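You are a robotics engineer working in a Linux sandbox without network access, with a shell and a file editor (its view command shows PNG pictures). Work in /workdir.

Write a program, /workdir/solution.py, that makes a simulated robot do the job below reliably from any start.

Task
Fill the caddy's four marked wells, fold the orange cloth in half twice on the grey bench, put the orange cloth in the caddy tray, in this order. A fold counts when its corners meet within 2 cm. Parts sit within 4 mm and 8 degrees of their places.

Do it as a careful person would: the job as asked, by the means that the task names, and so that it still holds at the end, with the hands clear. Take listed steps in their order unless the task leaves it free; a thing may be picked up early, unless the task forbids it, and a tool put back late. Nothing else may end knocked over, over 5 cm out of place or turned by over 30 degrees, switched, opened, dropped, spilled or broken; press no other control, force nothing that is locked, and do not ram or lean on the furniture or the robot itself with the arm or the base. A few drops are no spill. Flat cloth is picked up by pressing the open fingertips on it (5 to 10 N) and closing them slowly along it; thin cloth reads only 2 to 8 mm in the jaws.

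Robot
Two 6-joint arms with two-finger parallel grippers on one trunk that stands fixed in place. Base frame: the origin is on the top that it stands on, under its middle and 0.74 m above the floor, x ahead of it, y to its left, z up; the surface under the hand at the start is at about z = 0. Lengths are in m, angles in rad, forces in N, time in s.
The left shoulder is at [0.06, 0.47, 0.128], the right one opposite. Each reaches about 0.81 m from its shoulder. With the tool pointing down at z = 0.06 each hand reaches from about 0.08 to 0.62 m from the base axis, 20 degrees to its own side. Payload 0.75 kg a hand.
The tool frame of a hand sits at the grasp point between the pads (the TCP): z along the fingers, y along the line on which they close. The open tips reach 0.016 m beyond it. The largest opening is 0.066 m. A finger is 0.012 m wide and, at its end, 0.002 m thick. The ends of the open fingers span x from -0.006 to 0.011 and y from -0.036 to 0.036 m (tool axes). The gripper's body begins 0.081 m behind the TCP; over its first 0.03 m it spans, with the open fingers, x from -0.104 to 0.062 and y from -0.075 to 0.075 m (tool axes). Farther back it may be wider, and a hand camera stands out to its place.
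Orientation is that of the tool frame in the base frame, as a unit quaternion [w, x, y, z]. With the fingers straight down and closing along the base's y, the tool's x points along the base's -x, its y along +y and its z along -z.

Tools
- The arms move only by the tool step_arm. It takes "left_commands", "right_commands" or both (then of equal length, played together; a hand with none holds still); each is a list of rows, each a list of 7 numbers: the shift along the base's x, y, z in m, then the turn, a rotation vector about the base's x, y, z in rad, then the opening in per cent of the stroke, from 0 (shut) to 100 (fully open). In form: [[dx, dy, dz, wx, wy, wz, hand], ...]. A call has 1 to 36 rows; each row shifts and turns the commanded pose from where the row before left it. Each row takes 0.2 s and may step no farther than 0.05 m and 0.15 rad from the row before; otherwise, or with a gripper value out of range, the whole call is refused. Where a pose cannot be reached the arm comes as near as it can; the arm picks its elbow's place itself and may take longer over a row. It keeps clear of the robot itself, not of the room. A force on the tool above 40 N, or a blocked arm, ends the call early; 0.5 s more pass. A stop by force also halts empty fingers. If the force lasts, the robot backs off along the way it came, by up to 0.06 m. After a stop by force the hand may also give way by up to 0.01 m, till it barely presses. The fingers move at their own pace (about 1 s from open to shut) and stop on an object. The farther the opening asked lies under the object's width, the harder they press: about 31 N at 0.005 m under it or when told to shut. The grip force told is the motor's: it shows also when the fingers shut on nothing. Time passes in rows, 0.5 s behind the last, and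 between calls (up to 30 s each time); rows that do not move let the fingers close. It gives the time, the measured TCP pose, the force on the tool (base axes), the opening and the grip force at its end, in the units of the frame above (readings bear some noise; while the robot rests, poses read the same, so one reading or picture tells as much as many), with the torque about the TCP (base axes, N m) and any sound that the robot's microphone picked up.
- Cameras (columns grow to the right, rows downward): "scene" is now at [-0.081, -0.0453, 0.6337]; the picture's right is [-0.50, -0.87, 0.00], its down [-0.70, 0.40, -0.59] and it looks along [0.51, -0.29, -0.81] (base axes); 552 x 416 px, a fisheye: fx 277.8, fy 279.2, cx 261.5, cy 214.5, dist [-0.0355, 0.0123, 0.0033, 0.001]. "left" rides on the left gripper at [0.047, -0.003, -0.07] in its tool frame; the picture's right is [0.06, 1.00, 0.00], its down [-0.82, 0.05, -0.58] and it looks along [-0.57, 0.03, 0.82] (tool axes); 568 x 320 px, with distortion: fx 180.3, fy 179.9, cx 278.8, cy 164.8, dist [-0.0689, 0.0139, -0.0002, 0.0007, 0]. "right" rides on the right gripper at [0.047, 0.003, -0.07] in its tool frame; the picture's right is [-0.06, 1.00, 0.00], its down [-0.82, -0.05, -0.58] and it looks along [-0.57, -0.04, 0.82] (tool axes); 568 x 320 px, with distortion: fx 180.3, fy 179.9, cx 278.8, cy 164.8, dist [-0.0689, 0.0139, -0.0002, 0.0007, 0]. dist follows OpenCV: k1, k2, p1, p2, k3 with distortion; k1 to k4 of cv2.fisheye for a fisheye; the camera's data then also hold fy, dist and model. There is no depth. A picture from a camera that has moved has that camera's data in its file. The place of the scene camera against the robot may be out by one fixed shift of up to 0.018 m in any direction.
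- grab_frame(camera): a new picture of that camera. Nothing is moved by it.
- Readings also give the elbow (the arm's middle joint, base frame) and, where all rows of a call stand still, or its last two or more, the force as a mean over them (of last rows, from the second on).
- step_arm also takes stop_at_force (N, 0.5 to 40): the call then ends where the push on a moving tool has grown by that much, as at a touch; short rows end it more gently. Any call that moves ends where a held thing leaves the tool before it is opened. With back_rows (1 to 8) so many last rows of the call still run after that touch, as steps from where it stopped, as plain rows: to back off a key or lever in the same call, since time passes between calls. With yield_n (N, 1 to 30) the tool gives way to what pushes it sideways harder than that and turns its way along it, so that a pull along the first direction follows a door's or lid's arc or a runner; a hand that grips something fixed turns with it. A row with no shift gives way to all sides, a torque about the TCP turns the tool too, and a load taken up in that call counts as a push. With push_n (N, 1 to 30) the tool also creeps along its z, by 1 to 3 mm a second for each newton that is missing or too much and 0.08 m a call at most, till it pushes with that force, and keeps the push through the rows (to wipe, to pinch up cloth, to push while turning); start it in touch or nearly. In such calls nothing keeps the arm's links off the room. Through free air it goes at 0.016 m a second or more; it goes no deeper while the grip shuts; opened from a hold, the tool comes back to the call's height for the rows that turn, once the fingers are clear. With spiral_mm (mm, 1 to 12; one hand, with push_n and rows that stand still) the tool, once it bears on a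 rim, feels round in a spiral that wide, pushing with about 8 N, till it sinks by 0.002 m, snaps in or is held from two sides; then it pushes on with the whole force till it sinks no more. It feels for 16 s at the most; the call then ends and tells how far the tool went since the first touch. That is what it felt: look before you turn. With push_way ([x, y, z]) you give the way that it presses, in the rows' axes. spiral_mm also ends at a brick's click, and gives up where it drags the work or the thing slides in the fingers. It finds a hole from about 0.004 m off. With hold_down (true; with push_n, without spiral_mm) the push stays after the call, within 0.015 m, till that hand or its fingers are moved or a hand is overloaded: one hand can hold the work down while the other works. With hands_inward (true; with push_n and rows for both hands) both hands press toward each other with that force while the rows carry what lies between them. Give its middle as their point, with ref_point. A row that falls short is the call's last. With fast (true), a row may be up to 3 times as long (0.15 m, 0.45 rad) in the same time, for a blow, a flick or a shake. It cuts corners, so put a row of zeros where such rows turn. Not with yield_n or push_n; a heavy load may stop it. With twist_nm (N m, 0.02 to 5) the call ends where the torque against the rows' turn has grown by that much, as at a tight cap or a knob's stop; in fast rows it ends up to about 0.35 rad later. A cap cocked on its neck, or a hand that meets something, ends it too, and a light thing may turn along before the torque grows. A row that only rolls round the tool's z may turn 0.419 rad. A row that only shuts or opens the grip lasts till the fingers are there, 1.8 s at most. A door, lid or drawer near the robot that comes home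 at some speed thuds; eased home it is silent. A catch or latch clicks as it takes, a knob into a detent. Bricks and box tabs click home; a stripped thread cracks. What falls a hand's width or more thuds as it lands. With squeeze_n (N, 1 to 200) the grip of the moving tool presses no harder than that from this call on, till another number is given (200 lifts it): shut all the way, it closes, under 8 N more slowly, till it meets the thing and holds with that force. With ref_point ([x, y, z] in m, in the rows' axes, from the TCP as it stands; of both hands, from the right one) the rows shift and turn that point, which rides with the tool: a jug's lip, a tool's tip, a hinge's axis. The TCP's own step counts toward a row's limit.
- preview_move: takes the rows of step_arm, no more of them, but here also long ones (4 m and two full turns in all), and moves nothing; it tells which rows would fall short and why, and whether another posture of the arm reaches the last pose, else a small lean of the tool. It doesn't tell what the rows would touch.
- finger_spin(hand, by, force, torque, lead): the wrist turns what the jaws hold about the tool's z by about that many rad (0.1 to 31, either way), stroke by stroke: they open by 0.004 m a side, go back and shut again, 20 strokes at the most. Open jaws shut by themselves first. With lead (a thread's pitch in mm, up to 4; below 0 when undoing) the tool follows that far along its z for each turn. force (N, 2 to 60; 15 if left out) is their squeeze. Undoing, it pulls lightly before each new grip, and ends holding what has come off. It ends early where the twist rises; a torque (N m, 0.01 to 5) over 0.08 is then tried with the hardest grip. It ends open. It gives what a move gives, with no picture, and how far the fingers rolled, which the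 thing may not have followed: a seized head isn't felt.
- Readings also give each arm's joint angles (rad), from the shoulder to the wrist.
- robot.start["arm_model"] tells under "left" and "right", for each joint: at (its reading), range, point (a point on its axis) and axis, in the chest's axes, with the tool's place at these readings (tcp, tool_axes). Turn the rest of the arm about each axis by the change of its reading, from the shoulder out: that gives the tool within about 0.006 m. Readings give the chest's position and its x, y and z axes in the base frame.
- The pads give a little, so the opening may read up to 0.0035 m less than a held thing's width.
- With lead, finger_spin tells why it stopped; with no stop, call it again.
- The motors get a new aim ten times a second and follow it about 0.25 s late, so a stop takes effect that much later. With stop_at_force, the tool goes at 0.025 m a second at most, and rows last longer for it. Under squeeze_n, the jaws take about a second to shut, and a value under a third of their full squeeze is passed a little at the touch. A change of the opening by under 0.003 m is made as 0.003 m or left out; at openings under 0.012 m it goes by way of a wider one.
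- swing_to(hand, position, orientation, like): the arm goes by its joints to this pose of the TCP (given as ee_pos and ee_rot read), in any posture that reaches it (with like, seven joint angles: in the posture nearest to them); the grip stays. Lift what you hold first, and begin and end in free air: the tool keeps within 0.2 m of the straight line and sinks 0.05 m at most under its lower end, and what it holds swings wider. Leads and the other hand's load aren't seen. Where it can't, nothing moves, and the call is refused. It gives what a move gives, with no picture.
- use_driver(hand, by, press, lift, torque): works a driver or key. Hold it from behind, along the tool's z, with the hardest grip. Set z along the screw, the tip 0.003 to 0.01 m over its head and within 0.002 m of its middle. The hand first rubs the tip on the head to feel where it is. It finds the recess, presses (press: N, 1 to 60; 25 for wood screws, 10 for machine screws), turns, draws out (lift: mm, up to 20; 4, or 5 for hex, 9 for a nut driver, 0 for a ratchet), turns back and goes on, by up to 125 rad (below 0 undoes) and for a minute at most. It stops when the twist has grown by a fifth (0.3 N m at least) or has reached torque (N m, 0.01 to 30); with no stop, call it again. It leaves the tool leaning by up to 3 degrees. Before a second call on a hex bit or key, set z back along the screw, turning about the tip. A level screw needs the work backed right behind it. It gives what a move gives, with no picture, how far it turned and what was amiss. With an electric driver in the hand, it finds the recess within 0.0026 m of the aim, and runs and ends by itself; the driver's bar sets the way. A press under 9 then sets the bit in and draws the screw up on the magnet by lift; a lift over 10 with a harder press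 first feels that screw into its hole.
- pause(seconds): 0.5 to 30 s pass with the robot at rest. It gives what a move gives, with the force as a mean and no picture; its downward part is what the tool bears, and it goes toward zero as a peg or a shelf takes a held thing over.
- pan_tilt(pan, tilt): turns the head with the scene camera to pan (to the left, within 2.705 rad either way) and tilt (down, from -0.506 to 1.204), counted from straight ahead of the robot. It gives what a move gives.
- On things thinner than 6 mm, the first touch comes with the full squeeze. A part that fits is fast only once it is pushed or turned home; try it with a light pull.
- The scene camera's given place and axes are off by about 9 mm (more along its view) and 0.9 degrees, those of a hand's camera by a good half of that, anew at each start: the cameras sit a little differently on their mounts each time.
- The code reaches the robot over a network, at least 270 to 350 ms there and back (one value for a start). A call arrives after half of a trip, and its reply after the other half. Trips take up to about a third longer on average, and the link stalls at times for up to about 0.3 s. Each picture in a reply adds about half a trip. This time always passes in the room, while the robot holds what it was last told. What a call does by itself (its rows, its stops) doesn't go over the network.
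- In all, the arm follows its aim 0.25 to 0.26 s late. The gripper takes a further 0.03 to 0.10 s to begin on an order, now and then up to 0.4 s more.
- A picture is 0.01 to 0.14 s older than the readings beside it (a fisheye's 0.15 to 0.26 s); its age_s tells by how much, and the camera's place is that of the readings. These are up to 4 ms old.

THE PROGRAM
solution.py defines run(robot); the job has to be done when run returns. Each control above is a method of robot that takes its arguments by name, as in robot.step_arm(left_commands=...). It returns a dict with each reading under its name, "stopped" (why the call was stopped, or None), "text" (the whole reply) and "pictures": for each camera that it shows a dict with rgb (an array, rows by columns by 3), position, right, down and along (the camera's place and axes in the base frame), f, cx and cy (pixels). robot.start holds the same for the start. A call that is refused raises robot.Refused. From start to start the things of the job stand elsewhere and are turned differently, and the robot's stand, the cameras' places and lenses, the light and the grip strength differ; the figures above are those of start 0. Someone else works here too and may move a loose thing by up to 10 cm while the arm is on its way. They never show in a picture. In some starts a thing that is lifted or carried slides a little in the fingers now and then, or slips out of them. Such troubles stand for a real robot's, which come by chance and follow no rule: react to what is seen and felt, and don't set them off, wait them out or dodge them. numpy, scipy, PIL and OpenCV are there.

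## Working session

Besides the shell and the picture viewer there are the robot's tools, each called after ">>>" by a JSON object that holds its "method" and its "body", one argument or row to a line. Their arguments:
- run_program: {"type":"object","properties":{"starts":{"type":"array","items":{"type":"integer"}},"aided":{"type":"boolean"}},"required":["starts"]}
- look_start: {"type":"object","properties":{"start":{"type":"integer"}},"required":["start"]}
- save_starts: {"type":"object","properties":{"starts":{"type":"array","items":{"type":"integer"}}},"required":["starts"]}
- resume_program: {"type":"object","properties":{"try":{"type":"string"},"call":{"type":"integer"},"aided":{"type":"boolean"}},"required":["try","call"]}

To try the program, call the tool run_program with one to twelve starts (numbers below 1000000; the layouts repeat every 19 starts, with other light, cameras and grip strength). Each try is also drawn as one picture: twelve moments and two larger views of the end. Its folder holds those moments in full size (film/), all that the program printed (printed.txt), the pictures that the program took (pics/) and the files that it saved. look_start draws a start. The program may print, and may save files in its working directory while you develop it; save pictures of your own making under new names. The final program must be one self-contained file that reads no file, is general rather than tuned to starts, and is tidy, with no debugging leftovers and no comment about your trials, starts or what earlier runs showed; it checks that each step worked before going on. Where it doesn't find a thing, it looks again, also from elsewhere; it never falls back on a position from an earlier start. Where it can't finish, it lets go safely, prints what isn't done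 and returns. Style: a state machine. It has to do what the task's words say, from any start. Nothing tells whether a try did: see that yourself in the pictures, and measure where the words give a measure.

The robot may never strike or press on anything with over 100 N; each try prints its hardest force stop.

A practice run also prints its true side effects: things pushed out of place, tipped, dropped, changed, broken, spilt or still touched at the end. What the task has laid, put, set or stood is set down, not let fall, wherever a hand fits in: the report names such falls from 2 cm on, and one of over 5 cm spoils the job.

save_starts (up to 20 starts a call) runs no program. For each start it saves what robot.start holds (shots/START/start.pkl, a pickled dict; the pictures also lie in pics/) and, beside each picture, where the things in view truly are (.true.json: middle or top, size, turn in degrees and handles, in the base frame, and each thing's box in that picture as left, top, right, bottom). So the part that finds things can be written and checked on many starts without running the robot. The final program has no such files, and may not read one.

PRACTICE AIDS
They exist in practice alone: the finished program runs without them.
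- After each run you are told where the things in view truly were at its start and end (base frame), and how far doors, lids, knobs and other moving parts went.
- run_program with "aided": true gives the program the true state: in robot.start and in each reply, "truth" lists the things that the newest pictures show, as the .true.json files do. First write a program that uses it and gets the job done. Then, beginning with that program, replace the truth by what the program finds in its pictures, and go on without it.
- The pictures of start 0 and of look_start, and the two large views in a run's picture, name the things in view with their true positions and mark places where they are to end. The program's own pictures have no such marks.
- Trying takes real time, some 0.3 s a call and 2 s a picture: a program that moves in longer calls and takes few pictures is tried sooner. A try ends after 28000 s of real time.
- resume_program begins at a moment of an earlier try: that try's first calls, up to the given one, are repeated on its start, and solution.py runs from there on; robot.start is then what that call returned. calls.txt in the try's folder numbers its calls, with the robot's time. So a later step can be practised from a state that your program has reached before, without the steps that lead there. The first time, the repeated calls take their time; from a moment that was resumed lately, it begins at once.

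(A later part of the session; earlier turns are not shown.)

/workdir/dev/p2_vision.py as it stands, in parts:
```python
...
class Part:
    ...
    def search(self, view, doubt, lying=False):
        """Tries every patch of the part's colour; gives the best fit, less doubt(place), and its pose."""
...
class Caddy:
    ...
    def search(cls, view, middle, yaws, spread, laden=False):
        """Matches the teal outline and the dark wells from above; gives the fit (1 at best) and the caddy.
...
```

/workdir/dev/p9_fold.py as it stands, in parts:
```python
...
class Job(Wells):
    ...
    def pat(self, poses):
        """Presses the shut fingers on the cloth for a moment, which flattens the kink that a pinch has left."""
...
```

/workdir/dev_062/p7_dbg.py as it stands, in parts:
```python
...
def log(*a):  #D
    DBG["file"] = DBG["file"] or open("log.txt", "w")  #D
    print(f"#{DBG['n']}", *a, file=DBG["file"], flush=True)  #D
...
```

>>> {"method": "run_program", "body": {
  "starts": [0,1,2,3,4,5,6,8,9,10,11,13],
  "aided": true
}}

```text
start 0: the program ran to its end; ended at 471 s after 264 calls; force stops 0; side effects: none; picture: runs/064_start0/film.png
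truly, at the start (base frame, m): teal caddy middle [0.366, -0.29, 0.014], turned 100.0 degrees; small spray bottle middle [0.309, -0.127, 0.05], turned 103.0 degrees; lens brush middle [0.147, -0.05, 0.048], turned -56.0 degrees; swab tube middle [0.412, -0.039, 0.04], turned 85.0 degrees; air duster can middle [0.234, -0.057, 0.05], turned -129.0 degrees; orange cloth middle [0.376, 0.066, 0.02], its own corners [[0.321, 0.141, 0.009], [0.358, 0.075, 0.003], [0.33, 0.041, 0.01], [0.476, 0.121, 0.001]], 26% lying open; grey bench top [0.341, -0.125, 0.0], turned -90.0 degrees; caddy tray top [0.393, -0.285, 0.004], turned 100.0 degrees; grey panel meter middle [0.406, -0.46, 0.021], turned -90.0 degrees; white panel meter middle [0.326, -0.46, 0.021], turned -90.0 degrees; black panel meter middle [0.246, -0.46, 0.021], turned -90.0 degrees; red mushroom head middle [0.364, -0.538, 0.013], turned -90.0 degrees; black pointer knob middle [0.298, -0.538, 0.01], turned -90.0 degrees; yellow stop collar middle [0.441, -0.543, 0.005], turned -90.0 degrees; blue pointer knob middle [0.237, -0.538, 0.01], turned -90.0 degrees; yellow patch lead middle [0.326, 0.334, 0.003]
truly, at the end (base frame, m): teal caddy middle [0.366, -0.29, 0.014], turned 100.0 degrees; small spray bottle middle [0.283, -0.379, 0.054], turned 115.0 degrees; lens brush middle [0.273, -0.333, 0.052], turned -58.0 degrees; swab tube middle [0.267, -0.286, 0.044], turned 40.0 degrees; air duster can middle [0.257, -0.235, 0.054], turned 167.0 degrees; orange cloth middle [0.391, -0.292, 0.01], its own corners [[0.321, -0.237, 0.009], [0.317, -0.234, 0.005], [0.312, -0.264, 0.017], [0.308, -0.278, 0.016]], 26% lying open; grey bench top [0.341, -0.125, 0.0], turned -90.0 degrees; caddy tray top [0.393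, -0.285, 0.004], turned 100.0 degrees; black panel meter middle [0.246, -0.46, 0.021], turned -90.0 degrees; white panel meter middle [0.326, -0.46, 0.021], turned -90.0 degrees; purple network plug middle [0.217, 0.469, 0.007], turned 0.0 degrees; blue pointer knob middle [0.237, -0.538, 0.01], turned -90.0 degrees; purple network plug middle [0.259, 0.469, 0.007], turned 0.0 degrees; black pointer knob middle [0.298, -0.538, 0.01], turned -90.0 degrees; green network plug middle [0.217, 0.551, 0.007], turned 180.0 degrees; green network plug middle [0.259, 0.551, 0.007], turned 180.0 degrees
Done.

start 1: the program ran to its end; ended at 745 s after 393 calls; force stops 0; side effects: none; picture: runs/064_start1/film.png
truly, at the start (base frame, m): teal caddy middle [0.331, -0.209, 0.014], turned -90.0 degrees; small spray bottle middle [0.506, -0.073, 0.05], turned 97.0 degrees; lens brush middle [0.165, 0.079, 0.048], turned -91.0 degrees; swab tube middle [0.363, 0.021, 0.04], turned -113.0 degrees; air duster can middle [0.18, -0.006, 0.05], turned 16.0 degrees; orange cloth middle [0.342, 0.165, 0.018], its own corners [[0.298, 0.245, 0.008], [0.333, 0.169, 0.001], [0.292, 0.124, 0.022], [0.395, 0.254, 0.001]], 27% lying open; grey bench top [0.341, -0.025, 0.0], turned -90.0 degrees; caddy tray top [0.303, -0.209, 0.004], turned -90.0 degrees; white panel meter middle [0.326, -0.36, 0.021], turned -90.0 degrees; black panel meter middle [0.246, -0.36, 0.021], turned -90.0 degrees; grey panel meter middle [0.406, -0.36, 0.021], turned -90.0 degrees; red mushroom head middle [0.364, -0.438, 0.013], turned -90.0 degrees; black pointer knob middle [0.298, -0.438, 0.01], turned -90.0 degrees; blue pointer knob middle [0.237, -0.438, 0.01], turned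 -90.0 degrees; yellow stop collar middle [0.441, -0.443, 0.005], turned -90.0 degrees; yellow patch lead middle [0.326, 0.434, 0.003]
truly, at the end (base frame, m): teal caddy middle [0.331, -0.209, 0.014], turned -90.0 degrees; small spray bottle middle [0.43, -0.135, 0.054], turned 132.0 degrees; lens brush middle [0.429, -0.184, 0.052], turned -42.0 degrees; swab tube middle [0.43, -0.23, 0.044], turned -161.0 degrees; air duster can middle [0.428, -0.282, 0.054], turned 1.0 degrees; orange cloth middle [0.314, -0.208, 0.011], its own corners [[0.251, -0.15, 0.01], [0.247, -0.135, 0.005], [0.267, -0.146, 0.025], [0.254, -0.153, 0.018]], 25% lying open; grey bench top [0.341, -0.025, 0.0], turned -90.0 degrees; caddy tray top [0.303, -0.209, 0.004], turned -90.0 degrees; blue pointer knob middle [0.237, -0.438, 0.01], turned -90.0 degrees; black pointer knob middle [0.298, -0.438, 0.01], turned -90.0 degrees; black panel meter middle [0.246, -0.36, 0.021], turned -90.0 degrees; purple network plug middle [0.217, 0.569, 0.007], turned 0.0 degrees; purple patch lead middle [0.238, 0.434, 0.003]; red mushroom head middle [0.364, -0.438, 0.013], turned -90.0 degrees; white panel meter middle [0.326, -0.36, 0.021], turned -90.0 degrees; purple network plug middle [0.259, 0.569, 0.007], turned 0.0 degrees
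Done.

start 2: the program ran to its end; ended at 520 s after 289 calls; force stops 0; side effects: none; picture: runs/064_start2/film.png
truly, at the start (base frame, m): teal caddy middle [0.348, -0.215, 0.014], turned -91.0 degrees; small spray bottle middle [0.213, 0.121, 0.05], turned -128.0 degrees; lens brush middle [0.494, -0.028, 0.048], turned 159.0 degrees; swab tube middle [0.298, -0.034, 0.04], turned 46.0 degrees; air duster can middle [0.218, -0.021, 0.05], turned -30.0 degrees; orange cloth middle [0.363, 0.215, 0.019], its own corners [[0.291, 0.273, 0.012], [0.35, 0.22, 0.001], [0.323, 0.176, 0.025], [0.419, 0.305, 0.001]], 29% lying open; grey bench top [0.341, -0.025, 0.0], turned -90.0 degrees; caddy tray top [0.321, -0.214, 0.004], turned -91.0 degrees; white panel meter middle [0.326, -0.36, 0.021], turned -90.0 degrees; black panel meter middle [0.246, -0.36, 0.021], turned -90.0 degrees; grey panel meter middle [0.406, -0.36, 0.021], turned -90.0 degrees; yellow patch lead middle [0.325, 0.434, 0.003]; red mushroom head middle [0.364, -0.438, 0.013], turned -90.0 degrees; black pointer knob middle [0.298, -0.438, 0.01], turned -90.0 degrees; purple patch lead middle [0.237, 0.434, 0.003]; blue pointer knob middle [0.237, -0.438, 0.01], turned -90.0 degrees
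truly, at the end (base frame, m): teal caddy middle [0.348, -0.215, 0.014], turned -91.0 degrees; small spray bottle middle [0.448, -0.142, 0.054], turned -130.0 degrees; lens brush middle [0.447, -0.191, 0.052], turned 157.0 degrees; swab tube middle [0.447, -0.236, 0.044], turned 23.0 degrees; air duster can middle [0.445, -0.289, 0.054], turned -44.0 degrees; orange cloth middle [0.311, -0.206, 0.013], its own corners [[0.314, -0.085, 0.006], [0.306, -0.095, 0.021], [0.272, -0.199, 0.017], [0.246, -0.213, 0.028]], 32% lying open; grey bench top [0.341, -0.025, 0.0], turned -90.0 degrees; caddy tray top [0.321, -0.214, 0.004], turned -91.0 degrees; blue pointer knob middle [0.237, -0.438, 0.01], turned -90.0 degrees; black pointer knob middle [0.298, -0.438, 0.01], turned -90.0 degrees; black panel meter middle [0.246, -0.36, 0.021], turned -90.0 degrees; purple network plug middle [0.217, 0.57, 0.007], turned 0.0 degrees; purple patch lead middle [0.237, 0.434, 0.003]; purple network plug middle [0.259, 0.57, 0.007], turned 0.0 degrees; red mushroom head middle [0.364, -0.438, 0.013], turned -90.0 degrees; white panel meter middle [0.326, -0.36, 0.021], turned -90.0 degrees
Not done: the cloth is not in the tray

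start 3: the program ran to its end; ended at 695 s after 358 calls; force stops 0; side effects: none; picture: runs/064_start3/film.png
truly, at the start (base frame, m): teal caddy middle [0.516, -0.179, 0.014], turned 108.0 degrees; small spray bottle middle [0.201, -0.143, 0.05], turned -166.0 degrees; lens brush middle [0.18, -0.049, 0.048], turned 2.0 degrees; swab tube middle [0.533, -0.012, 0.04], turned 11.0 degrees; air duster can middle [0.358, 0.005, 0.05], turned -92.0 degrees; orange cloth middle [0.323, 0.14, 0.02], its own corners [[0.249, 0.206, 0.016], [0.293, 0.138, 0.003], [0.28, 0.088, 0.001], [0.392, 0.219, 0.001]], 27% lying open; grey bench top [0.341, -0.025, 0.0], turned -90.0 degrees; caddy tray top [0.542, -0.171, 0.004], turned 108.0 degrees; grey panel meter middle [0.406, -0.36, 0.021], turned -90.0 degrees; white panel meter middle [0.326, -0.36, 0.021], turned -90.0 degrees; black panel meter middle [0.246, -0.36, 0.021], turned -90.0 degrees; red mushroom head middle [0.364, -0.438, 0.013], turned -90.0 degrees; black pointer knob middle [0.298, -0.438, 0.01], turned -90.0 degrees; yellow stop collar middle [0.441, -0.443, 0.005], turned -90.0 degrees; blue pointer knob middle [0.237, -0.438, 0.01], turned -90.0 degrees; yellow patch lead middle [0.325, 0.434, 0.003]
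truly, at the end (base frame, m): teal caddy middle [0.516, -0.179, 0.014], turned 108.0 degrees; small spray bottle middle [0.444, -0.278, 0.054], turned -163.0 degrees; lens brush middle [0.429, -0.233, 0.052], turned 15.0 degrees; swab tube middle [0.415, -0.189, 0.044], turned 49.0 degrees; air duster can middle [0.399, -0.138, 0.054], turned -152.0 degrees; orange cloth middle [0.239, 0.149, 0.008], its own corners [[0.163, 0.189, 0.009], [0.154, 0.162, 0.001], [0.177, 0.194, 0.003], [0.171, 0.199, 0.007]], 24% lying open; grey bench top [0.341, -0.025, 0.0], turned -90.0 degrees; caddy tray top [0.542, -0.171, 0.004], turned 108.0 degrees; blue pointer knob middle [0.237, -0.438, 0.01], turned -90.0 degrees; black pointer knob middle [0.298, -0.438, 0.01], turned -90.0 degrees; purple patch lead middle [0.237, 0.434, 0.003]; black panel meter middle [0.246, -0.36, 0.021], turned -90.0 degrees; red mushroom head middle [0.364, -0.438, 0.013], turned -90.0 degrees; white panel meter middle [0.326, -0.36, 0.021], turned -90.0 degrees; yellow patch lead middle [0.325, 0.434, 0.003]; grey panel meter middle [0.406, -0.36, 0.021], turned -90.0 degrees
Not done: the cloth is not in the tray

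start 4: the program ran to its end; ended at 677 s after 345 calls; force stops 0; side effects: none; picture: runs/064_start4/film.png
truly, at the start (base frame, m): teal caddy middle [0.451, -0.165, 0.014], turned -95.0 degrees; small spray bottle middle [0.354, 0.017, 0.05], turned -80.0 degrees; lens brush middle [0.122, 0.057, 0.048], turned -86.0 degrees; swab tube middle [0.27, -0.082, 0.04], turned 108.0 degrees; air duster can middle [0.193, -0.052, 0.05], turned -31.0 degrees; orange cloth middle [0.366, 0.173, 0.019], its own corners [[0.302, 0.259, 0.037], [0.348, 0.176, 0.001], [0.317, 0.125, 0.022], [0.415, 0.273, 0.001]], 30% lying open; grey bench top [0.341, -0.025, 0.0], turned -90.0 degrees; caddy tray top [0.423, -0.163, 0.004], turned -95.0 degrees; white panel meter middle [0.326, -0.36, 0.021], turned -90.0 degrees; black panel meter middle [0.246, -0.36, 0.021], turned -90.0 degrees; grey panel meter middle [0.406, -0.36, 0.021], turned -90.0 degrees; yellow patch lead middle [0.326, 0.434, 0.003]; red mushroom head middle [0.364, -0.438, 0.013], turned -90.0 degrees; black pointer knob middle [0.298, -0.438, 0.01], turned -90.0 degrees; purple patch lead middle [0.238, 0.434, 0.003]; blue pointer knob middle [0.237, -0.438, 0.01], turned -90.0 degrees
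truly, at the end (base frame, m): teal caddy middle [0.451, -0.165, 0.014], turned -95.0 degrees; small spray bottle middle [0.556, -0.099, 0.054], turned -102.0 degrees; lens brush middle [0.552, -0.148, 0.052], turned -147.0 degrees; swab tube middle [0.548, -0.194, 0.044], turned 54.0 degrees; air duster can middle [0.544, -0.246, 0.054], turned -44.0 degrees; orange cloth middle [0.459, 0.139, 0.005], its own corners [[0.413, 0.273, 0.008], [0.392, 0.259, 0.004], [0.415, 0.003, 0.001], [0.437, 0.02, 0.001]], 47% lying open; grey bench top [0.341, -0.025, 0.0], turned -90.0 degrees; caddy tray top [0.424, -0.162, 0.004], turned -95.0 degrees; yellow patch lead middle [0.326, 0.434, 0.003]; purple patch lead middle [0.238, 0.434, 0.003]; patch chart middle [0.615, 0.61, 0.133], turned -90.0 degrees; yellow network plug middle [0.347, 0.569, 0.007], turned 0.0 degrees; yellow network plug middle [0.305, 0.569, 0.007], turned 0.0 degrees; grey panel meter middle [0.406, -0.36, 0.021], turned -90.0 degrees; purple network plug middle [0.259, 0.569, 0.007], turned 0.0 degrees; white panel meter middle [0.326, -0.36, 0.021], turned -90.0 degrees
Not done: the cloth is not folded twice; the cloth is not in the tray

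start 5: the program ran to its end; ended at 625 s after 299 calls; force stops 0; side effects: none; picture: runs/064_start5/film.png
truly, at the start (base frame, m): teal caddy middle [0.449, -0.206, 0.014], turned -92.0 degrees; small spray bottle middle [0.387, -0.007, 0.05], turned 25.0 degrees; lens brush middle [0.494, -0.052, 0.048], turned 148.0 degrees; swab tube middle [0.448, 0.084, 0.04], turned 126.0 degrees; air duster can middle [0.182, -0.18, 0.05], turned -43.0 degrees; orange cloth middle [0.29, 0.153, 0.018], its own corners [[0.251, 0.25, 0.025], [0.272, 0.165, 0.001], [0.245, 0.1, 0.018], [0.325, 0.253, 0.001]], 28% lying open; grey bench top [0.341, -0.025, 0.0], turned -90.0 degrees; caddy tray top [0.422, -0.205, 0.004], turned -92.0 degrees; white panel meter middle [0.326, -0.36, 0.021], turned -90.0 degrees; black panel meter middle [0.246, -0.36, 0.021], turned -90.0 degrees; grey panel meter middle [0.406, -0.36, 0.021], turned -90.0 degrees; black pointer knob middle [0.298, -0.438, 0.01], turned -90.0 degrees; red mushroom head middle [0.364, -0.438, 0.013], turned -90.0 degrees; blue pointer knob middle [0.237, -0.438, 0.01], turned -90.0 degrees; yellow patch lead middle [0.325, 0.434, 0.003]; purple patch lead middle [0.237, 0.434, 0.003]
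truly, at the end (base frame, m): teal caddy middle [0.448, -0.206, 0.014], turned -93.0 degrees; small spray bottle middle [0.551, -0.135, 0.054], turned -8.0 degrees; lens brush middle [0.547, -0.185, 0.052], turned 168.0 degrees; swab tube middle [0.546, -0.232, 0.044], turned 108.0 degrees; air duster can middle [0.543, -0.283, 0.054], turned -55.0 degrees; orange cloth middle [0.401, 0.091, 0.002], its own corners [[0.544, 0.217, 0.008], [0.287, 0.224, 0.011], [0.263, -0.04, 0.001], [0.528, -0.043, 0.001]], 94% lying open; grey bench top [0.341, -0.025, 0.0], turned -90.0 degrees; caddy tray top [0.421, -0.205, 0.004], turned -93.0 degrees; yellow patch lead middle [0.325, 0.434, 0.003]; grey panel meter middle [0.406, -0.36, 0.021], turned -90.0 degrees; purple patch lead middle [0.237, 0.434, 0.003]; patch chart middle [0.614, 0.61, 0.133], turned -90.0 degrees; yellow network plug middle [0.347, 0.57, 0.007], turned 0.0 degrees; white panel meter middle [0.326, -0.36, 0.021], turned -90.0 degrees; yellow network plug middle [0.305, 0.57, 0.007], turned 0.0 degrees; yellow stop collar middle [0.441, -0.443, 0.005], turned -90.0 degrees
Not done: the cloth is not folded twice; the cloth is not in the tray

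start 6: the program ran to its end; ended at 511 s after 280 calls; force stops 0; side effects: none; picture: runs/064_start6/film.png
truly, at the start (base frame, m): teal caddy middle [0.351, -0.202, 0.014], turned -87.0 degrees; small spray bottle middle [0.246, 0.113, 0.05], turned -42.0 degrees; lens brush middle [0.192, -0.036, 0.048], turned 141.0 degrees; swab tube middle [0.257, 0.042, 0.04], turned 126.0 degrees; air duster can middle [0.351, -0.013, 0.05], turned -143.0 degrees; orange cloth middle [0.371, 0.163, 0.02], its own corners [[0.313, 0.24, 0.009], [0.35, 0.162, 0.001], [0.325, 0.119, 0.01], [0.447, 0.228, 0.001]], 27% lying open; grey bench top [0.341, -0.025, 0.0], turned -90.0 degrees; caddy tray top [0.323, -0.204, 0.004], turned -87.0 degrees; grey panel meter middle [0.406, -0.36, 0.021], turned -90.0 degrees; white panel meter middle [0.326, -0.36, 0.021], turned -90.0 degrees; black panel meter middle [0.246, -0.36, 0.021], turned -90.0 degrees; red mushroom head middle [0.364, -0.438, 0.013], turned -90.0 degrees; black pointer knob middle [0.298, -0.438, 0.01], turned -90.0 degrees; yellow stop collar middle [0.441, -0.443, 0.005], turned -90.0 degrees; blue pointer knob middle [0.237, -0.438, 0.01], turned -90.0 degrees; yellow patch lead middle [0.326, 0.434, 0.003]
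truly, at the end (base frame, m): teal caddy middle [0.351, -0.202, 0.014], turned -87.0 degrees; small spray bottle middle [0.446, -0.122, 0.054], turned -83.0 degrees; lens brush middle [0.447, -0.173, 0.052], turned 140.0 degrees; swab tube middle [0.451, -0.218, 0.044], turned 114.0 degrees; air duster can middle [0.452, -0.27, 0.054], turned -139.0 degrees; orange cloth middle [0.325, -0.215, 0.01], its own corners [[0.259, -0.151, 0.01], [0.262, -0.152, 0.005], [0.259, -0.165, 0.019], [0.26, -0.159, 0.025]], 25% lying open; grey bench top [0.341, -0.025, 0.0], turned -90.0 degrees; caddy tray top [0.323, -0.204, 0.004], turned -87.0 degrees; blue pointer knob middle [0.237, -0.438, 0.01], turned -90.0 degrees; black pointer knob middle [0.298, -0.438, 0.01], turned -90.0 degrees; black panel meter middle [0.246, -0.36, 0.021], turned -90.0 degrees; purple patch lead middle [0.238, 0.434, 0.003]; purple network plug middle [0.217, 0.569, 0.007], turned 0.0 degrees; white panel meter middle [0.326, -0.36, 0.021], turned -90.0 degrees; red mushroom head middle [0.364, -0.438, 0.013], turned -90.0 degrees; purple network plug middle [0.259, 0.569, 0.007], turned 0.0 degrees
Done.

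start 8: the program ran to its end; ended at 659 s after 349 calls; force stops 0; side effects: kit cloth is still touched; picture: runs/064_start8/film.png
truly, at the start (base frame, m): teal caddy middle [0.395, -0.206, 0.014], turned -97.0 degrees; small spray bottle middle [0.299, -0.041, 0.05], turned 88.0 degrees; lens brush middle [0.39, 0.0, 0.048], turned -51.0 degrees; swab tube middle [0.166, 0.062, 0.04], turned -85.0 degrees; air duster can middle [0.127, -0.084, 0.05], turned -85.0 degrees; orange cloth middle [0.338, 0.104, 0.019], its own corners [[0.278, 0.169, 0.011], [0.325, 0.106, 0.003], [0.297, 0.051, 0.008], [0.402, 0.195, 0.001]], 28% lying open; grey bench top [0.341, -0.025, 0.0], turned -90.0 degrees; caddy tray top [0.368, -0.203, 0.004], turned -97.0 degrees; white panel meter middle [0.326, -0.36, 0.021], turned -90.0 degrees; black panel meter middle [0.246, -0.36, 0.021], turned -90.0 degrees; grey panel meter middle [0.406, -0.36, 0.021], turned -90.0 degrees; yellow patch lead middle [0.325, 0.434, 0.003]; red mushroom head middle [0.364, -0.438, 0.013], turned -90.0 degrees; purple patch lead middle [0.237, 0.434, 0.003]; black pointer knob middle [0.298, -0.438, 0.01], turned -90.0 degrees; blue pointer knob middle [0.237, -0.438, 0.01], turned -90.0 degrees
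truly, at the end (base frame, m): teal caddy middle [0.395, -0.207, 0.014], turned -97.0 degrees; small spray bottle middle [0.503, -0.145, 0.054], turned 41.0 degrees; lens brush middle [0.494, -0.195, 0.052], turned -81.0 degrees; swab tube middle [0.49, -0.239, 0.044], turned -114.0 degrees; air duster can middle [0.484, -0.291, 0.054], turned -112.0 degrees; orange cloth middle [0.21, 0.498, 0.2], its own corners [[0.229, 0.525, 0.095], [0.249, 0.502, 0.118], [0.224, 0.512, 0.135], [0.225, 0.485, 0.118]], 12% lying open; grey bench top [0.341, -0.025, 0.0], turned -90.0 degrees; caddy tray top [0.367, -0.203, 0.004], turned -97.0 degrees; blue pointer knob middle [0.237, -0.438, 0.01], turned -90.0 degrees; black pointer knob middle [0.298, -0.438, 0.01], turned -90.0 degrees; black panel meter middle [0.246, -0.36, 0.021], turned -90.0 degrees; purple network plug middle [0.217, 0.57, 0.007], turned 0.0 degrees; purple network plug middle [0.259, 0.57, 0.007], turned 0.0 degrees; purple patch lead middle [0.237, 0.434, 0.003]; red mushroom head middle [0.364, -0.438, 0.013], turned -90.0 degrees; white panel meter middle [0.326, -0.36, 0.021], turned -90.0 degrees
Not done: the cloth is not folded twice; the cloth is not in the tray

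start 9: the program ran to its end; ended at 491 s after 281 calls; force stops 0; side effects: none; picture: runs/064_start9/film.png
truly, at the start (base frame, m): teal caddy middle [0.327, -0.187, 0.014], turned -86.0 degrees; small spray bottle middle [0.492, -0.134, 0.05], turned 58.0 degrees; lens brush middle [0.098, -0.083, 0.048], turned -86.0 degrees; swab tube middle [0.178, 0.065, 0.04], turned 120.0 degrees; air duster can middle [0.498, -0.023, 0.05], turned -6.0 degrees; orange cloth middle [0.371, 0.208, 0.02], its own corners [[0.322, 0.284, 0.006], [0.36, 0.205, 0.001], [0.314, 0.182, 0.006], [0.446, 0.281, 0.001]], 24% lying open; grey bench top [0.341, -0.025, 0.0], turned -90.0 degrees; caddy tray top [0.299, -0.188, 0.004], turned -86.0 degrees; white panel meter middle [0.326, -0.36, 0.021], turned -90.0 degrees; black panel meter middle [0.246, -0.36, 0.021], turned -90.0 degrees; grey panel meter middle [0.406, -0.36, 0.021], turned -90.0 degrees; red mushroom head middle [0.364, -0.438, 0.013], turned -90.0 degrees; black pointer knob middle [0.298, -0.438, 0.01], turned -90.0 degrees; blue pointer knob middle [0.237, -0.438, 0.01], turned -90.0 degrees; yellow stop collar middle [0.441, -0.443, 0.005], turned -90.0 degrees; yellow patch lead middle [0.326, 0.434, 0.003]
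truly, at the end (base frame, m): teal caddy middle [0.327, -0.186, 0.014], turned -86.0 degrees; small spray bottle middle [0.42, -0.105, 0.054], turned 42.0 degrees; lens brush middle [0.423, -0.154, 0.052], turned -105.0 degrees; swab tube middle [0.427, -0.199, 0.044], turned 104.0 degrees; air duster can middle [0.43, -0.253, 0.054], turned 25.0 degrees; orange cloth middle [0.311, -0.186, 0.011], its own corners [[0.26, -0.105, 0.01], [0.271, -0.103, 0.005], [0.251, -0.157, 0.021], [0.249, -0.131, 0.014]], 24% lying open; grey bench top [0.341, -0.025, 0.0], turned -90.0 degrees; caddy tray top [0.299, -0.188, 0.004], turned -86.0 degrees; blue pointer knob middle [0.237, -0.438, 0.01], turned -90.0 degrees; black pointer knob middle [0.298, -0.438, 0.01], turned -90.0 degrees; black panel meter middle [0.246, -0.36, 0.021], turned -90.0 degrees; purple network plug middle [0.217, 0.569, 0.007], turned 0.0 degrees; purple patch lead middle [0.238, 0.434, 0.003]; purple network plug middle [0.259, 0.569, 0.007], turned 0.0 degrees; white panel meter middle [0.326, -0.36, 0.021], turned -90.0 degrees; red mushroom head middle [0.364, -0.438, 0.013], turned -90.0 degrees
Not done: the cloth is not in the tray

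start 10: the program ran to its end; ended at 673 s after 329 calls; force stops 0; side effects: none; picture: runs/064_start10/film.png
truly, at the start (base frame, m): teal caddy middle [0.433, -0.151, 0.014], turned 77.0 degrees; small spray bottle middle [0.457, 0.091, 0.05], turned 85.0 degrees; lens brush middle [0.229, -0.024, 0.048], turned 118.0 degrees; swab tube middle [0.326, 0.013, 0.04], turned 76.0 degrees; air duster can middle [0.192, 0.044, 0.05], turned -169.0 degrees; orange cloth middle [0.395, 0.181, 0.017], its own corners [[0.3, 0.232, 0.005], [0.365, 0.179, 0.001], [0.414, 0.127, 0.039], [0.449, 0.285, 0.001]], 33% lying open; grey bench top [0.341, -0.025, 0.0], turned -90.0 degrees; caddy tray top [0.459, -0.157, 0.004], turned 77.0 degrees; white panel meter middle [0.326, -0.36, 0.021], turned -90.0 degrees; grey panel meter middle [0.406, -0.36, 0.021], turned -90.0 degrees; black panel meter middle [0.246, -0.36, 0.021], turned -90.0 degrees; red mushroom head middle [0.364, -0.438, 0.013], turned -90.0 degrees; black pointer knob middle [0.298, -0.438, 0.01], turned -90.0 degrees; blue pointer knob middle [0.237, -0.438, 0.01], turned -90.0 degrees; yellow stop collar middle [0.441, -0.443, 0.005], turned -90.0 degrees; yellow patch lead middle [0.325, 0.434, 0.003]
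truly, at the end (base frame, m): teal caddy middle [0.43, -0.153, 0.014], turned 77.0 degrees; small spray bottle middle [0.317, -0.203, 0.054], turned 66.0 degrees; lens brush middle [0.329, -0.154, 0.052], turned 98.0 degrees; swab tube middle [0.339, -0.108, 0.044], turned 126.0 degrees; air duster can middle [0.351, -0.058, 0.054], turned 169.0 degrees; orange cloth middle [0.359, 0.159, 0.004], its own corners [[0.294, 0.024, 0.001], [0.299, 0.292, 0.002], [0.308, 0.297, 0.012], [0.284, 0.032, 0.002]], 48% lying open; grey bench top [0.341, -0.025, 0.0], turned -90.0 degrees; yellow patch lead middle [0.325, 0.434, 0.003]; purple patch lead middle [0.237, 0.434, 0.003]; yellow network plug middle [0.347, 0.57, 0.007], turned 0.0 degrees; yellow network plug middle [0.305, 0.57, 0.007], turned 0.0 degrees; purple network plug middle [0.259, 0.57, 0.007], turned 0.0 degrees; purple network plug middle [0.217, 0.57, 0.007], turned 0.0 degrees; red network plug middle [0.347, 0.651, 0.007], turned -180.0 degrees; red network plug middle [0.305, 0.651, 0.007], turned -180.0 degrees; green network plug middle [0.259, 0.651, 0.007], turned -180.0 degrees
Not done: the cloth is not folded twice; the cloth is not in the tray

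start 11: the program ran to its end; ended at 794 s after 391 calls; force stops 2, the hardest at 40 N; side effects: none; picture: runs/064_start11/film.png
truly, at the start (base frame, m): teal caddy middle [0.283, -0.191, 0.014], turned -82.0 degrees; small spray bottle middle [0.184, 0.095, 0.05], turned -57.0 degrees; lens brush middle [0.475, 0.086, 0.048], turned -14.0 degrees; swab tube middle [0.483, -0.113, 0.04], turned -50.0 degrees; air duster can middle [0.363, -0.024, 0.05], turned -63.0 degrees; orange cloth middle [0.363, 0.191, 0.02], its own corners [[0.298, 0.259, 0.015], [0.345, 0.192, 0.001], [0.309, 0.155, 0.001], [0.442, 0.245, 0.001]], 24% lying open; grey bench top [0.341, -0.025, 0.0], turned -90.0 degrees; caddy tray top [0.256, -0.195, 0.004], turned -82.0 degrees; white panel meter middle [0.326, -0.36, 0.021], turned -90.0 degrees; black panel meter middle [0.246, -0.36, 0.021], turned -90.0 degrees; grey panel meter middle [0.406, -0.36, 0.021], turned -90.0 degrees; black pointer knob middle [0.298, -0.438, 0.01], turned -90.0 degrees; red mushroom head middle [0.364, -0.438, 0.013], turned -90.0 degrees; yellow patch lead middle [0.325, 0.434, 0.003]; blue pointer knob middle [0.237, -0.438, 0.01], turned -90.0 degrees; purple patch lead middle [0.237, 0.434, 0.003]
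truly, at the end (base frame, m): teal caddy middle [0.289, -0.201, 0.014], turned -85.0 degrees; small spray bottle middle [0.381, -0.118, 0.054], turned -100.0 degrees; lens brush middle [0.386, -0.169, 0.052], turned -38.0 degrees; swab tube middle [0.389, -0.214, 0.044], turned -6.0 degrees; air duster can middle [0.393, -0.265, 0.054], turned 8.0 degrees; orange cloth middle [0.422, 0.091, 0.006], its own corners [[0.259, 0.17, 0.001], [0.414, -0.029, 0.001], [0.452, -0.019, 0.017], [0.496, 0.242, 0.029]], 65% lying open; grey bench top [0.341, -0.025, 0.0], turned -90.0 degrees; caddy tray top [0.262, -0.204, 0.004], turned -85.0 degrees; yellow patch lead middle [0.325, 0.434, 0.003]; purple patch lead middle [0.237, 0.434, 0.003]; grey panel meter middle [0.406, -0.36, 0.021], turned -90.0 degrees; yellow network plug middle [0.347, 0.57, 0.007], turned 0.0 degrees; patch chart middle [0.614, 0.61, 0.133], turned -90.0 degrees; white panel meter middle [0.326, -0.36, 0.021], turned -90.0 degrees; yellow network plug middle [0.305, 0.57, 0.007], turned 0.0 degrees; purple network plug middle [0.259, 0.57, 0.007], turned 0.0 degrees
Not done: the cloth is not folded twice; the cloth is not in the tray

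start 13: the program ran to its end; ended at 523 s after 288 calls; force stops 0; side effects: none; picture: runs/064_start13/film.png
truly, at the start (base frame, m): teal caddy middle [0.327, -0.2, 0.014], turned -80.0 degrees; small spray bottle middle [0.532, -0.025, 0.05], turned 106.0 degrees; lens brush middle [0.347, -0.007, 0.048], turned 149.0 degrees; swab tube middle [0.129, 0.016, 0.04], turned 85.0 degrees; air duster can middle [0.246, 0.084, 0.05], turned -63.0 degrees; orange cloth middle [0.363, 0.21, 0.019], its own corners [[0.277, 0.269, 0.035], [0.343, 0.215, 0.001], [0.331, 0.155, 0.029], [0.383, 0.319, 0.001]], 29% lying open; grey bench top [0.341, -0.025, 0.0], turned -90.0 degrees; caddy tray top [0.3, -0.205, 0.004], turned -80.0 degrees; white panel meter middle [0.326, -0.36, 0.021], turned -90.0 degrees; grey panel meter middle [0.406, -0.36, 0.021], turned -90.0 degrees; black panel meter middle [0.246, -0.36, 0.021], turned -90.0 degrees; red mushroom head middle [0.364, -0.438, 0.013], turned -90.0 degrees; black pointer knob middle [0.298, -0.438, 0.01], turned -90.0 degrees; blue pointer knob middle [0.237, -0.438, 0.01], turned -90.0 degrees; yellow patch lead middle [0.326, 0.434, 0.003]; yellow stop collar middle [0.441, -0.443, 0.005], turned -90.0 degrees
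truly, at the end (base frame, m): teal caddy middle [0.323, -0.201, 0.014], turned -81.0 degrees; small spray bottle middle [0.407, -0.111, 0.054], turned 98.0 degrees; lens brush middle [0.415, -0.161, 0.052], turned 177.0 degrees; swab tube middle [0.424, -0.206, 0.044], turned 17.0 degrees; air duster can middle [0.433, -0.256, 0.054], turned -59.0 degrees; orange cloth middle [0.307, -0.211, 0.01], its own corners [[0.232, -0.153, 0.007], [0.228, -0.151, 0.005], [0.239, -0.178, 0.015], [0.228, -0.171, 0.009]], 25% lying open; grey bench top [0.341, -0.025, 0.0], turned -90.0 degrees; caddy tray top [0.296, -0.205, 0.004], turned -81.0 degrees; blue pointer knob middle [0.237, -0.438, 0.01], turned -90.0 degrees; black pointer knob middle [0.298, -0.438, 0.01], turned -90.0 degrees; black panel meter middle [0.246, -0.36, 0.021], turned -90.0 degrees; purple network plug middle [0.217, 0.569, 0.007], turned 0.0 degrees; red mushroom head middle [0.364, -0.438, 0.013], turned -90.0 degrees; purple patch lead middle [0.238, 0.434, 0.003]; white panel meter middle [0.326, -0.36, 0.021], turned -90.0 degrees; purple network plug middle [0.259, 0.569, 0.007], turned 0.0 degrees
Done.
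```

```bash
cd /workdir; python tmp/q.py 064
```

```text
--0: #105 A0.27 dragF #119 A0.63 dragN #133 A0.63 dragF #144 A0.86 #155 PINCH227 low[((0.84),/0.84,0.84 low[((0.86),/0.86,0.88 #168 **FOLD1[9,9] #174 **FOLD1p[7,9] #179 A0.5 turn-88[ #188 A0.48 [7,9] #197 PINCHFlip(origin=([0.4528, bare0.0 low0.6022582000472632/ low0.4491329262442023/ #222 **FOLD2[13,17,18,20,25,35] #226 A0.25 turn11[ #235 A0.25 [12,17,18,21,24,34] #243 CARRY #252 **END[7,17,28,33,41,44] #261 **END[6,14,29,32,43,46]
--1: #124 A0.3 dragF #138 A0.57 dragN #152 A0.81 dragF #163 A0.84 #175 PINCH223 low[((0.86),/0.86,0.67 low[((0.92),/0.92,0.8 #188 **FOLD1[5,29] #194 **FOLD1p[7,26] #199 A0.55 turn-90[ #208 A0.53 [8,23] #217 PINCHFlip(origin=([0.4462, bare0.36 #219!!a layer of the cloth has stayed behind #225 A0.53 #234 PINCHFlip(origin=([0.4457, bare0.73 #236!!a layer of the cloth has stayed behind #242 A0.53 #251 PINCHFlip(origin=([0.4416, bare0.58 #253!!a layer of the cloth has stayed behind #259 A0.53 #268 PINCHFlip(origin=([0.4395, bare0.52 #270!!a layer of the cloth has stayed behind #276 A0.53 #285 PINCHFlip(origin=([0.4371, bare0.52 #287!!a layer of the cloth has stayed behind #293 A0.52 #302 PINCHFlip(origin=([0.4319, bare0.79 #304!!a layer of the cloth has stayed behind #310 A0.51 #319 PINCHFlip(origin=([0.4319, bare0.73 #321!!a layer of the cloth has stayed behind #327 A0.51 #335 PINCHFlip(origin=([0.4169, bare0.0 low0.9602995786628487/ low0.9592857051605043/ #360 **FOLD2[12,15,17,18,29,30] #364 A0.28 turn-4[ #373 A0.28 [11,15,17,18,29,30] #381 CARRY #390 **END[9,16,16,22,23,30]
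--2: #129 A0.32 dragF #143 A0.33 dragN #157 A0.59 #168 PINCH235 low[((0.88),/0.88,0.62 low[((0.85),/0.85,0.76 #181 **FOLD1[7,25] #186 **FOLD1p[8,25] #191 A0.51 turn-88[ #201 A0.5 [6,26] #210 PINCHFlip(origin=([0.4255, bare0.0 low0.9210267076741612/ low0.8322610280927302/ #233 **FOLD2[11,15,16,33,45,45] #237 A0.27 turn-7[ #246 A0.27 [11,20,22,34,44,45] #253 CARRY #262 **END[19,33] #270 **END[20,30] #278 **END[19,32] #286 **END[19,31]
--3: #139 A0.3 dragF #153 A0.6 dragN #167 A0.5 dragF #181 A0.76 #193 PINCH132 spread #203 A0.66 #215 PINCH223 low[((0.85),/0.85,0.76 low[((0.85),/0.85,0.78 low[((0.94),/0.94,0.75 spread #239 A1.01 #251 PINCH233 low[((0.77),/0.77,0.04 low[((0.72),/0.72,0.33 low[((0.72),/0.72,0.36 spread #276 A1.0 #287 PINCH217 low[((0.77),/0.77,0.77 low[((0.76),/0.76,0.86 #304 **FOLD1[9,11] #310 **FOLD1p[10,11] #315 A0.49 turn88[ #324 A0.49 [9,10] #333 PINCHFlip(origin=([0.425 bare0.0 low0.81132379868675/ low0.7420117058377966/ #357 **FOLD2[8,12,16,29,39,41]
--4: #123 A0.31 dragF #137 A0.52 dragN #150 A0.73 #161 PINCH220 low[((0.43),/0.43,0.86 low[((0.58),/0.58,0.89 low[((0.59),/0.59,0.95 spread #188 A0.97 #199 PINCH216 low[((0.65),/0.65,0.68 low[((0.63),/0.63,0.82 #214 **FOLD1[3,6] #220 **FOLD1p[3,9] #225 A0.5 turn-91[ #234 A0.51 [3,8] #243 PINCHFlip(origin=([0.4291, bare0.0 #247!!the cloth's corner is not where it was #253 A0.48 dragF #267 A0.48 dragN #281 A0.49 #292 PINCH224 lowunseen/ low[((0.44),/0.44,0.2 lowunseen/ spread #315 A0.45 #326 PINCH223 lowunseen/ lowunseen/ lowunseen/ spread
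--5: #129 A0.29 dragF #143 A0.45 dragN #157 A0.47 dragF #171 A0.57 #182 PINCH106 spread #192 A0.62 #204 PINCH232 lowunseen/ lowunseen/ lowunseen/ spread #229 A0.93 #240 PINCH223 low[((0.08),/0.08,0.62 low[((0.09),/0.09,0.71 low[((0.09),/0.09,0.65 spread #264 A0.93 #275 PINCH194 low[((0.06),/0.06,0.71 low[((0.05),/0.05,0.68 low[((0.05),/0.05,0.66 spread
--6: #130 A0.28 dragF #144 A0.56 dragN #158 A0.53 dragF #171 A0.7 #182 PINCH226 low[((0.84),/0.84,0.88 low[((0.88),/0.88,0.87 #195 **FOLD1[10,14] #201 **FOLD1p[10,13] #206 A0.49 turn-92[ #215 A0.47 [10,16] #224 PINCHFlip(origin=([0.4434, bare0.0 low0.506208409077829/ low0.4659942758843014/ #247 **FOLD2[6,7,14,16,20,20] #251 A0.24 turn3[ #260 A0.24 [6,7,14,16,19,20] #268 CARRY #277 **END[5,8,16,17,19,21]
--8: #142 A0.29 dragF #156 A0.8 dragN #167 A0.87 #178 PINCH235 low[((0.75),/0.75,0.93 low[((0.84),/0.84,0.88 #191 **FOLD1[12,22] #197 **FOLD1p[12,16] #202 A0.47 turn90[ #211 A0.47 [15,16] #220 PINCHFlip(origin=([0.4384, bare0.0 low0.10347612697442239/ low0.08410300363897164/ #245 **FOLD2[12,13,18,21,30,35] #249 A0.27 turn-11[ #258 A0.27 [12,12,18,22,30,36] dragF #269 A0.28 dragN #283 A0.28 #295 PINCH78 spread #306 A0.24 dragF #320!!the cloth is not in sight #324!!the cloth is not in sight #328!!the cloth is not in sight #332!!the cloth is not in sight #336!!the cloth is not in sight #340!!the cloth is not in sight #344!!the cloth is not in sight #348!!the cloth is not in sight
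--9: #121 A0.27 dragF #135 A0.48 dragN #149 A0.5 #160 PINCH220 low[((0.86),/0.86,0.85 low[((0.85),/0.85,0.87 #174 **FOLD1[8,26] #179 **FOLD1p[10,26] #184 A0.55 turn-95[ #193 A0.53 [10,28] #202 PINCHFlip(origin=([0.4226, bare0.0 low0.2921681839007998/ low0.28138639392560527/ #225 **FOLD2[11,13,18,21,25,28] #229 A0.25 turn1[ #238 A0.25 [11,11,18,21,28,30] #247 CARRY #256 **END[12,27,28,35,53,58] #263 **END[12,27,28,36,53,59] #271 **END[12,26,28,35,53,58] #278 **END[12,26,28,36,53,59]
--10: #136!!the wells cannot be made out #179 A0.38 dragF #193 A0.53 dragN #207 A0.51 dragF #220 A0.65 #232 PINCH214 low[((0.86),/0.86,0.33 low[((0.85),/0.85,0.3 low[((0.85),/0.85,0.26 spread #257 A1.0 #269 PINCH224 low[((0.77),/0.77,0.84 low[((0.88),/0.88,0.8 low[((0.87),/0.87,0.84 spread #293 A1.01 #305 PINCH222 low[((0.47),/0.47,0.57 low[((0.44),/0.44,0.88 #322 **FOLD1[12,13] #327 **FOLD1p[12,14]
--11: #148 A0.28 dragF #162 A0.5 dragN #176 A0.48 dragF #190 A0.51 dragN #204 A0.49 #217 PINCH167 #220!!the cloth is not in the fingers #224 A0.5 dragF #238 A0.54 dragN #252 A0.51 #256!!stopped in row 3 (left hand): the arm was blocked  #258!!stopped in row 5 (right hand): the force on the to #262 A0.51 dragF #276 A0.52 dragN #290 A0.49 #291!!stopped in row 18 (left hand): the force on the to #295 A0.5 dragF #309 A0.53 dragN #323 A0.5 #335 PINCH187 spread #347 A0.53 dragN #361 A0.75 #372 PINCH224 lowunseen/ lowunseen/ lowunseen/ spread
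--13: #152 A0.3 dragF #166 A0.38 dragN #180 A0.52 #191 PINCH234 low[((0.9),/0.9,0.64 low[((0.9),/0.9,0.79 #204 **FOLD1[12,28] #210 **FOLD1p[7,28] #215 A0.49 turn-92[ #224 A0.48 [8,27] #233 PINCHFlip(origin=([0.4349, bare0.0 low0.7116412039584058/ low0.5224655122384954/ #255 **FOLD2[6,14,15,18,18,24] #259 A0.26 turn10[ #268 A0.26 [5,15,15,17,19,24] #276 CARRY #285 **END[4,14,18,20,27,30]
```

```bash
cd /workdir; cat > tmp/tl.py <<'EOF'
import sys,re,glob
pre=sys.argv[1]; pat=sys.argv[2]; starts=sys.argv[3:] or sorted(int(d.split('start')[-1]) for d in glob.glob(f'/workdir/runs/{pre}_start*'))
for s in starts:
    L=[re.sub(r'\s+',' ',re.sub(r'np\.float64|array','',l.strip())) for l in open(f'/workdir/runs/{pre}_start{s}/log.txt')]
    a,b=pat.split('..')
    ends=[i for i,l in enumerate(L) if re.search(b,l)]
    if not ends: continue
    e=ends[0]; st=max(i for i,l in enumerate(L[:e]) if re.search(a,l))
    print('--',s)
    for l in L[st:e+1]:
        if re.search(r' T |PINCH|LOWER|tips|HOLD|closed|corner ',l) and not re.search(r'T (hang|short|pat|survey)|HOLD',l): print('  ',l[:170].replace('[ ','[').replace('0.','.'))
EOF
python tmp/tl.py 064 "STATE lift_cloth..T FOLD1p" 1 2 9 13 8 0 | grep -v -E "closed|corner|T peeled"
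```

```text
-- 1
   #169 T before .78 .03 [297 148 1] [444 17 2] [577 103 10] [539 272 1] meet []
   #175 PINCH 223 {'left': (.013622971850784947), 'right': (.025906428897059894)} [(.93), (.96)]
   #180 LOWER [((.86), ([.3116, .246 , . ]), (2, ([-4, -4, 6]))), ((.67), ([.3119, -.0296, . ]), (1, ([0, 2, 1])))]
   #182 T down .47 .06 [329 -12 47] [314 -26 1] [299 245 6] [339 244 60] meet [50, 67]
   #182 tips [([.3412, .2302, .0407]), ([.3407, -.0016, .0406])] [.0024, .0019]
   #184 LOWER [((.92), ([.3009, .2474, . ]), (2, ([-2, -2, 6]))), ((.8), ([.3138, -.0277, . ]), (1, ([0, 2, 1])))]
   #186 T down .47 .034 [324 -6 19] [315 -24 1] [290 246 6] [326 248 34] meet [27, 45]
   #186 tips [([.3283, .2337, .0145]), ([.3381, .0022, .0161])] [.0024, .0019]
   #187 T opened .49 .018 [322 -18 6] [286 -22 0] [291 253 6] [295 254 8] meet [4, 36]
   #188 T FOLD1 .5 .02 [317 -18 3] [288 -23 1] [291 253 6] [295 254 9] meet [5, 29]
   #194 T FOLD1p .52 .019 [312 -19 5] [286 -23 1] [289 253 6] [292 253 13] meet [7, 26]
-- 2
   #163 T before .53 .039 [371 -49 1] [353 79 3] [340 119 36] [124 66 1] meet [53]
   #168 PINCH 235 {'left': (.006952472118815629), 'right': (.016654018123140497)} [(.91), (.98)]
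   #173 LOWER [((.88), ([.3184, .2513, . ]), (2, ([1, -1, 6]))), ((.62), ([.2933, -.0249, . ]), (1, ([3, 2, 1])))]
   #175 T down .46 .058 [323 -26 39] [298 -17 1] [309 256 6] [338 244 26] meet [37, 46]
   #175 tips [([.347 , .2399, .04 ]), ([.3249, -.0094, .0414])] [.002, .002]
   #177 LOWER [((.85), ([.3091, .2579, . ]), (2, ([0, -2, 6]))), ((.76), ([.2967, -.0179, . ]), (1, ([1, 1, 1])))]
   #179 T down .46 .033 [324 -17 13] [298 -12 1] [302 261 6] [328 253 2] meet [27, 29]
   #179 tips [([.3359, .2478, .0157]), ([.3245, -. , .0156])] [.002, .002]
   #180 T opened .46 .028 [288 -12 1] [295 -12 1] [302 261 6] [327 256 3] meet [7, 25]
   #181 T FOLD1 .47 .029 [286 -12 1] [293 -12 1] [303 261 6] [328 256 3] meet [7, 25]
   #186 T FOLD1p .47 .02 [285 -13 1] [293 -13 1] [301 262 5] [326 257 3] meet [8, 25]
-- 9
   #155 T before .48 .035 [120 44 2] [235 20 1] [278 25 23] [285 244 3] meet [48]
   #160 PINCH 220 {'left': (.01856667785157368), 'right': (.015583686687363735)} [(.82), (.53)]
   #165 LOWER [((.86), ([.2877, .2613, . ]), (2, ([1, -6, 7]))), ((.85), ([.2933, -.0131, . ]), (1, ([0, -4, 1])))]
   #167 T down .46 .066 [319 -22 37] [293 -17 1] [289 255 7] [315 245 59] meet [44, 58]
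   #167 tips [([.3184, .2428, .0411]), ([.3239, .0044, .0423])] [.005, .002]
   #169 LOWER [((.85), ([.2896, .2603, . ]), (2, ([-1, -5, 7]))), ((.87), ([.2936, -.0125, . ]), (1, ([-1, -5, 1])))]
   #172 T down .47 .038 [309 -18 9] [295 -19 1] [290 255 7] [312 244 31] meet [16, 34]
   #172 tips [([.3156, .2414, .0133]), ([.3189, .0045, .0152])] [.005, .002]
   #173 T opened .52 .016 [289 -26 6] [291 -19 1] [289 254 7] [266 240 8] meet [8, 26]
   #174 T FOLD1 .51 .016 [286 -27 6] [288 -20 1] [289 254 7] [266 240 8] meet [8, 26]
   #179 T FOLD1p .52 .016 [285 -29 7] [287 -21 1] [287 254 6] [264 240 7] meet [10, 26]
-- 13
   #186 T before .52 .039 [125 61 1] [272 63 1] [309 19 18] [315 255 1] meet [59]
   #191 PINCH 234 {'left': (.018857701777403504), 'right': (.019324514006471644)} [(.92), (.76)]
   #196 LOWER [((.9), ([.298 , .2826, . ]), (2, ([-1, -7, 6]))), ((.64), ([.3024, .0016, . ]), (1, ([3, 2, 1])))]
   #198 T down .48 .059 [332 13 39] [307 8 1] [286 280 6] [328 257 56] meet [45, 69]
   #198 tips [([.3286, .2584, .0417]), ([.3333, .0245, .0398])] [.0025, .0022]
   #200 LOWER [((.9), ([.2856, .2837, . ]), (2, ([0, -4, 6]))), ((.79), ([.3064, .0048, . ]), (1, ([1, 3, 1])))]
   #202 T down .47 .033 [329 20 14] [308 11 1] [279 282 6] [313 262 30] meet [26, 46]
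   #202 tips [([.3135, .2631, .0154]), ([.3298, .0306, .0151])] [.0025, .0022]
   #203 T opened .48 .02 [317 17 5] [305 8 1] [279 282 5] [288 259 17] meet [15, 27]
   #204 T FOLD1 .48 .02 [313 16 4] [304 8 1] [279 282 5] [288 258 17] meet [12, 28]
   #210 T FOLD1p .48 .018 [302 12 3] [302 5 1] [278 281 4] [287 257 16] meet [7, 28]
-- 8
   #173 T before .87 .028 [482 208 1] [255 212 3] [125 71 1] [370 -44 1] meet []
   #178 PINCH 235 {'left': (.019285553854448204), 'right': (.02162296652705909)} [(.93), (.88)]
   #183 LOWER [((.75), ([.4361, .2356, . ]), (1, ([0, -1, 1]))), ((.93), ([.4298, -.0439, . ]), (2, ([2, 9, 2])))]
   #185 T down .46 .056 [406 226 39] [435 235 1] [436 -36 2] [399 -23 48] meet [48, 60]
   #185 tips [([.4054, .212 , .0394]), ([.3998, -.0183, .0373])] [.0023, .0019]
   #187 LOWER [((.84), ([.4365, .2357, . ]), (1, ([-2, -1, 1]))), ((.88), ([.435 , -.0435, . ]), (2, ([1, 7, 2])))]
   #189 T down .45 .032 [411 228 13] [436 235 1] [439 -36 3] [409 -23 24] meet [28, 38]
   #189 tips [([.4108, .2135, .0133]), ([.4099, -.0176, .0137])] [.0023, .0019]
   #190 T opened .46 .029 [425 228 4] [435 235 1] [439 -36 4] [427 -25 19] meet [12, 22]
   #191 T FOLD1 .46 .029 [425 228 4] [435 235 1] [439 -36 4] [426 -25 19] meet [12, 22]
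   #197 T FOLD1p .49 .023 [443 232 2] [432 237 1] [438 -37 4] [432 -27 15] meet [12, 16]
-- 0
   #150 T before .86 .03 [247 -31 3] [470 -102 4] [629 23 1] [407 189 1] meet []
   #155 PINCH 227 {'left': (.020352502265335113), 'right': (.021731847342319446)} [(.84), (.78)]
   #160 LOWER [((.84), ([.3027, .1801, . ]), (2, ([-1, -3, 5]))), ((.84), ([.299 , -.0958, . ]), (1, ([-4, 2, 1])))]
   #162 T down .48 .06 [328 -95 40] [295 -94 1] [299 178 5] [331 167 50] meet [51, 56]
   #162 tips [([.3321, .1585, .0401]), ([.3296, -.0734, .0397])] [.0019, .0022]
   #164 LOWER [((.86), ([.3008, .1819, . ]), (2, ([-2, -4, 5]))), ((.88), ([.2972, -.0929, . ]), (1, ([-2, -1, 1])))]
   #166 T down .46 .035 [323 -91 15] [297 -95 1] [299 178 5] [325 168 25] meet [29, 34]
   #166 tips [([.3268, .1593, .0153]), ([.324 , -.0695, .0149])] [.0019, .0022]
   #167 T opened .48 .017 [289 -86 2] [292 -95 1] [299 178 4] [308 174 4] meet [9, 9]
   #168 T FOLD1 .48 .017 [290 -85 2] [293 -94 1] [299 178 4] [308 174 4] meet [9, 9]
   #174 T FOLD1p .49 .017 [288 -87 3] [291 -96 1] [296 180 4] [303 177 4] meet [7, 9]
```

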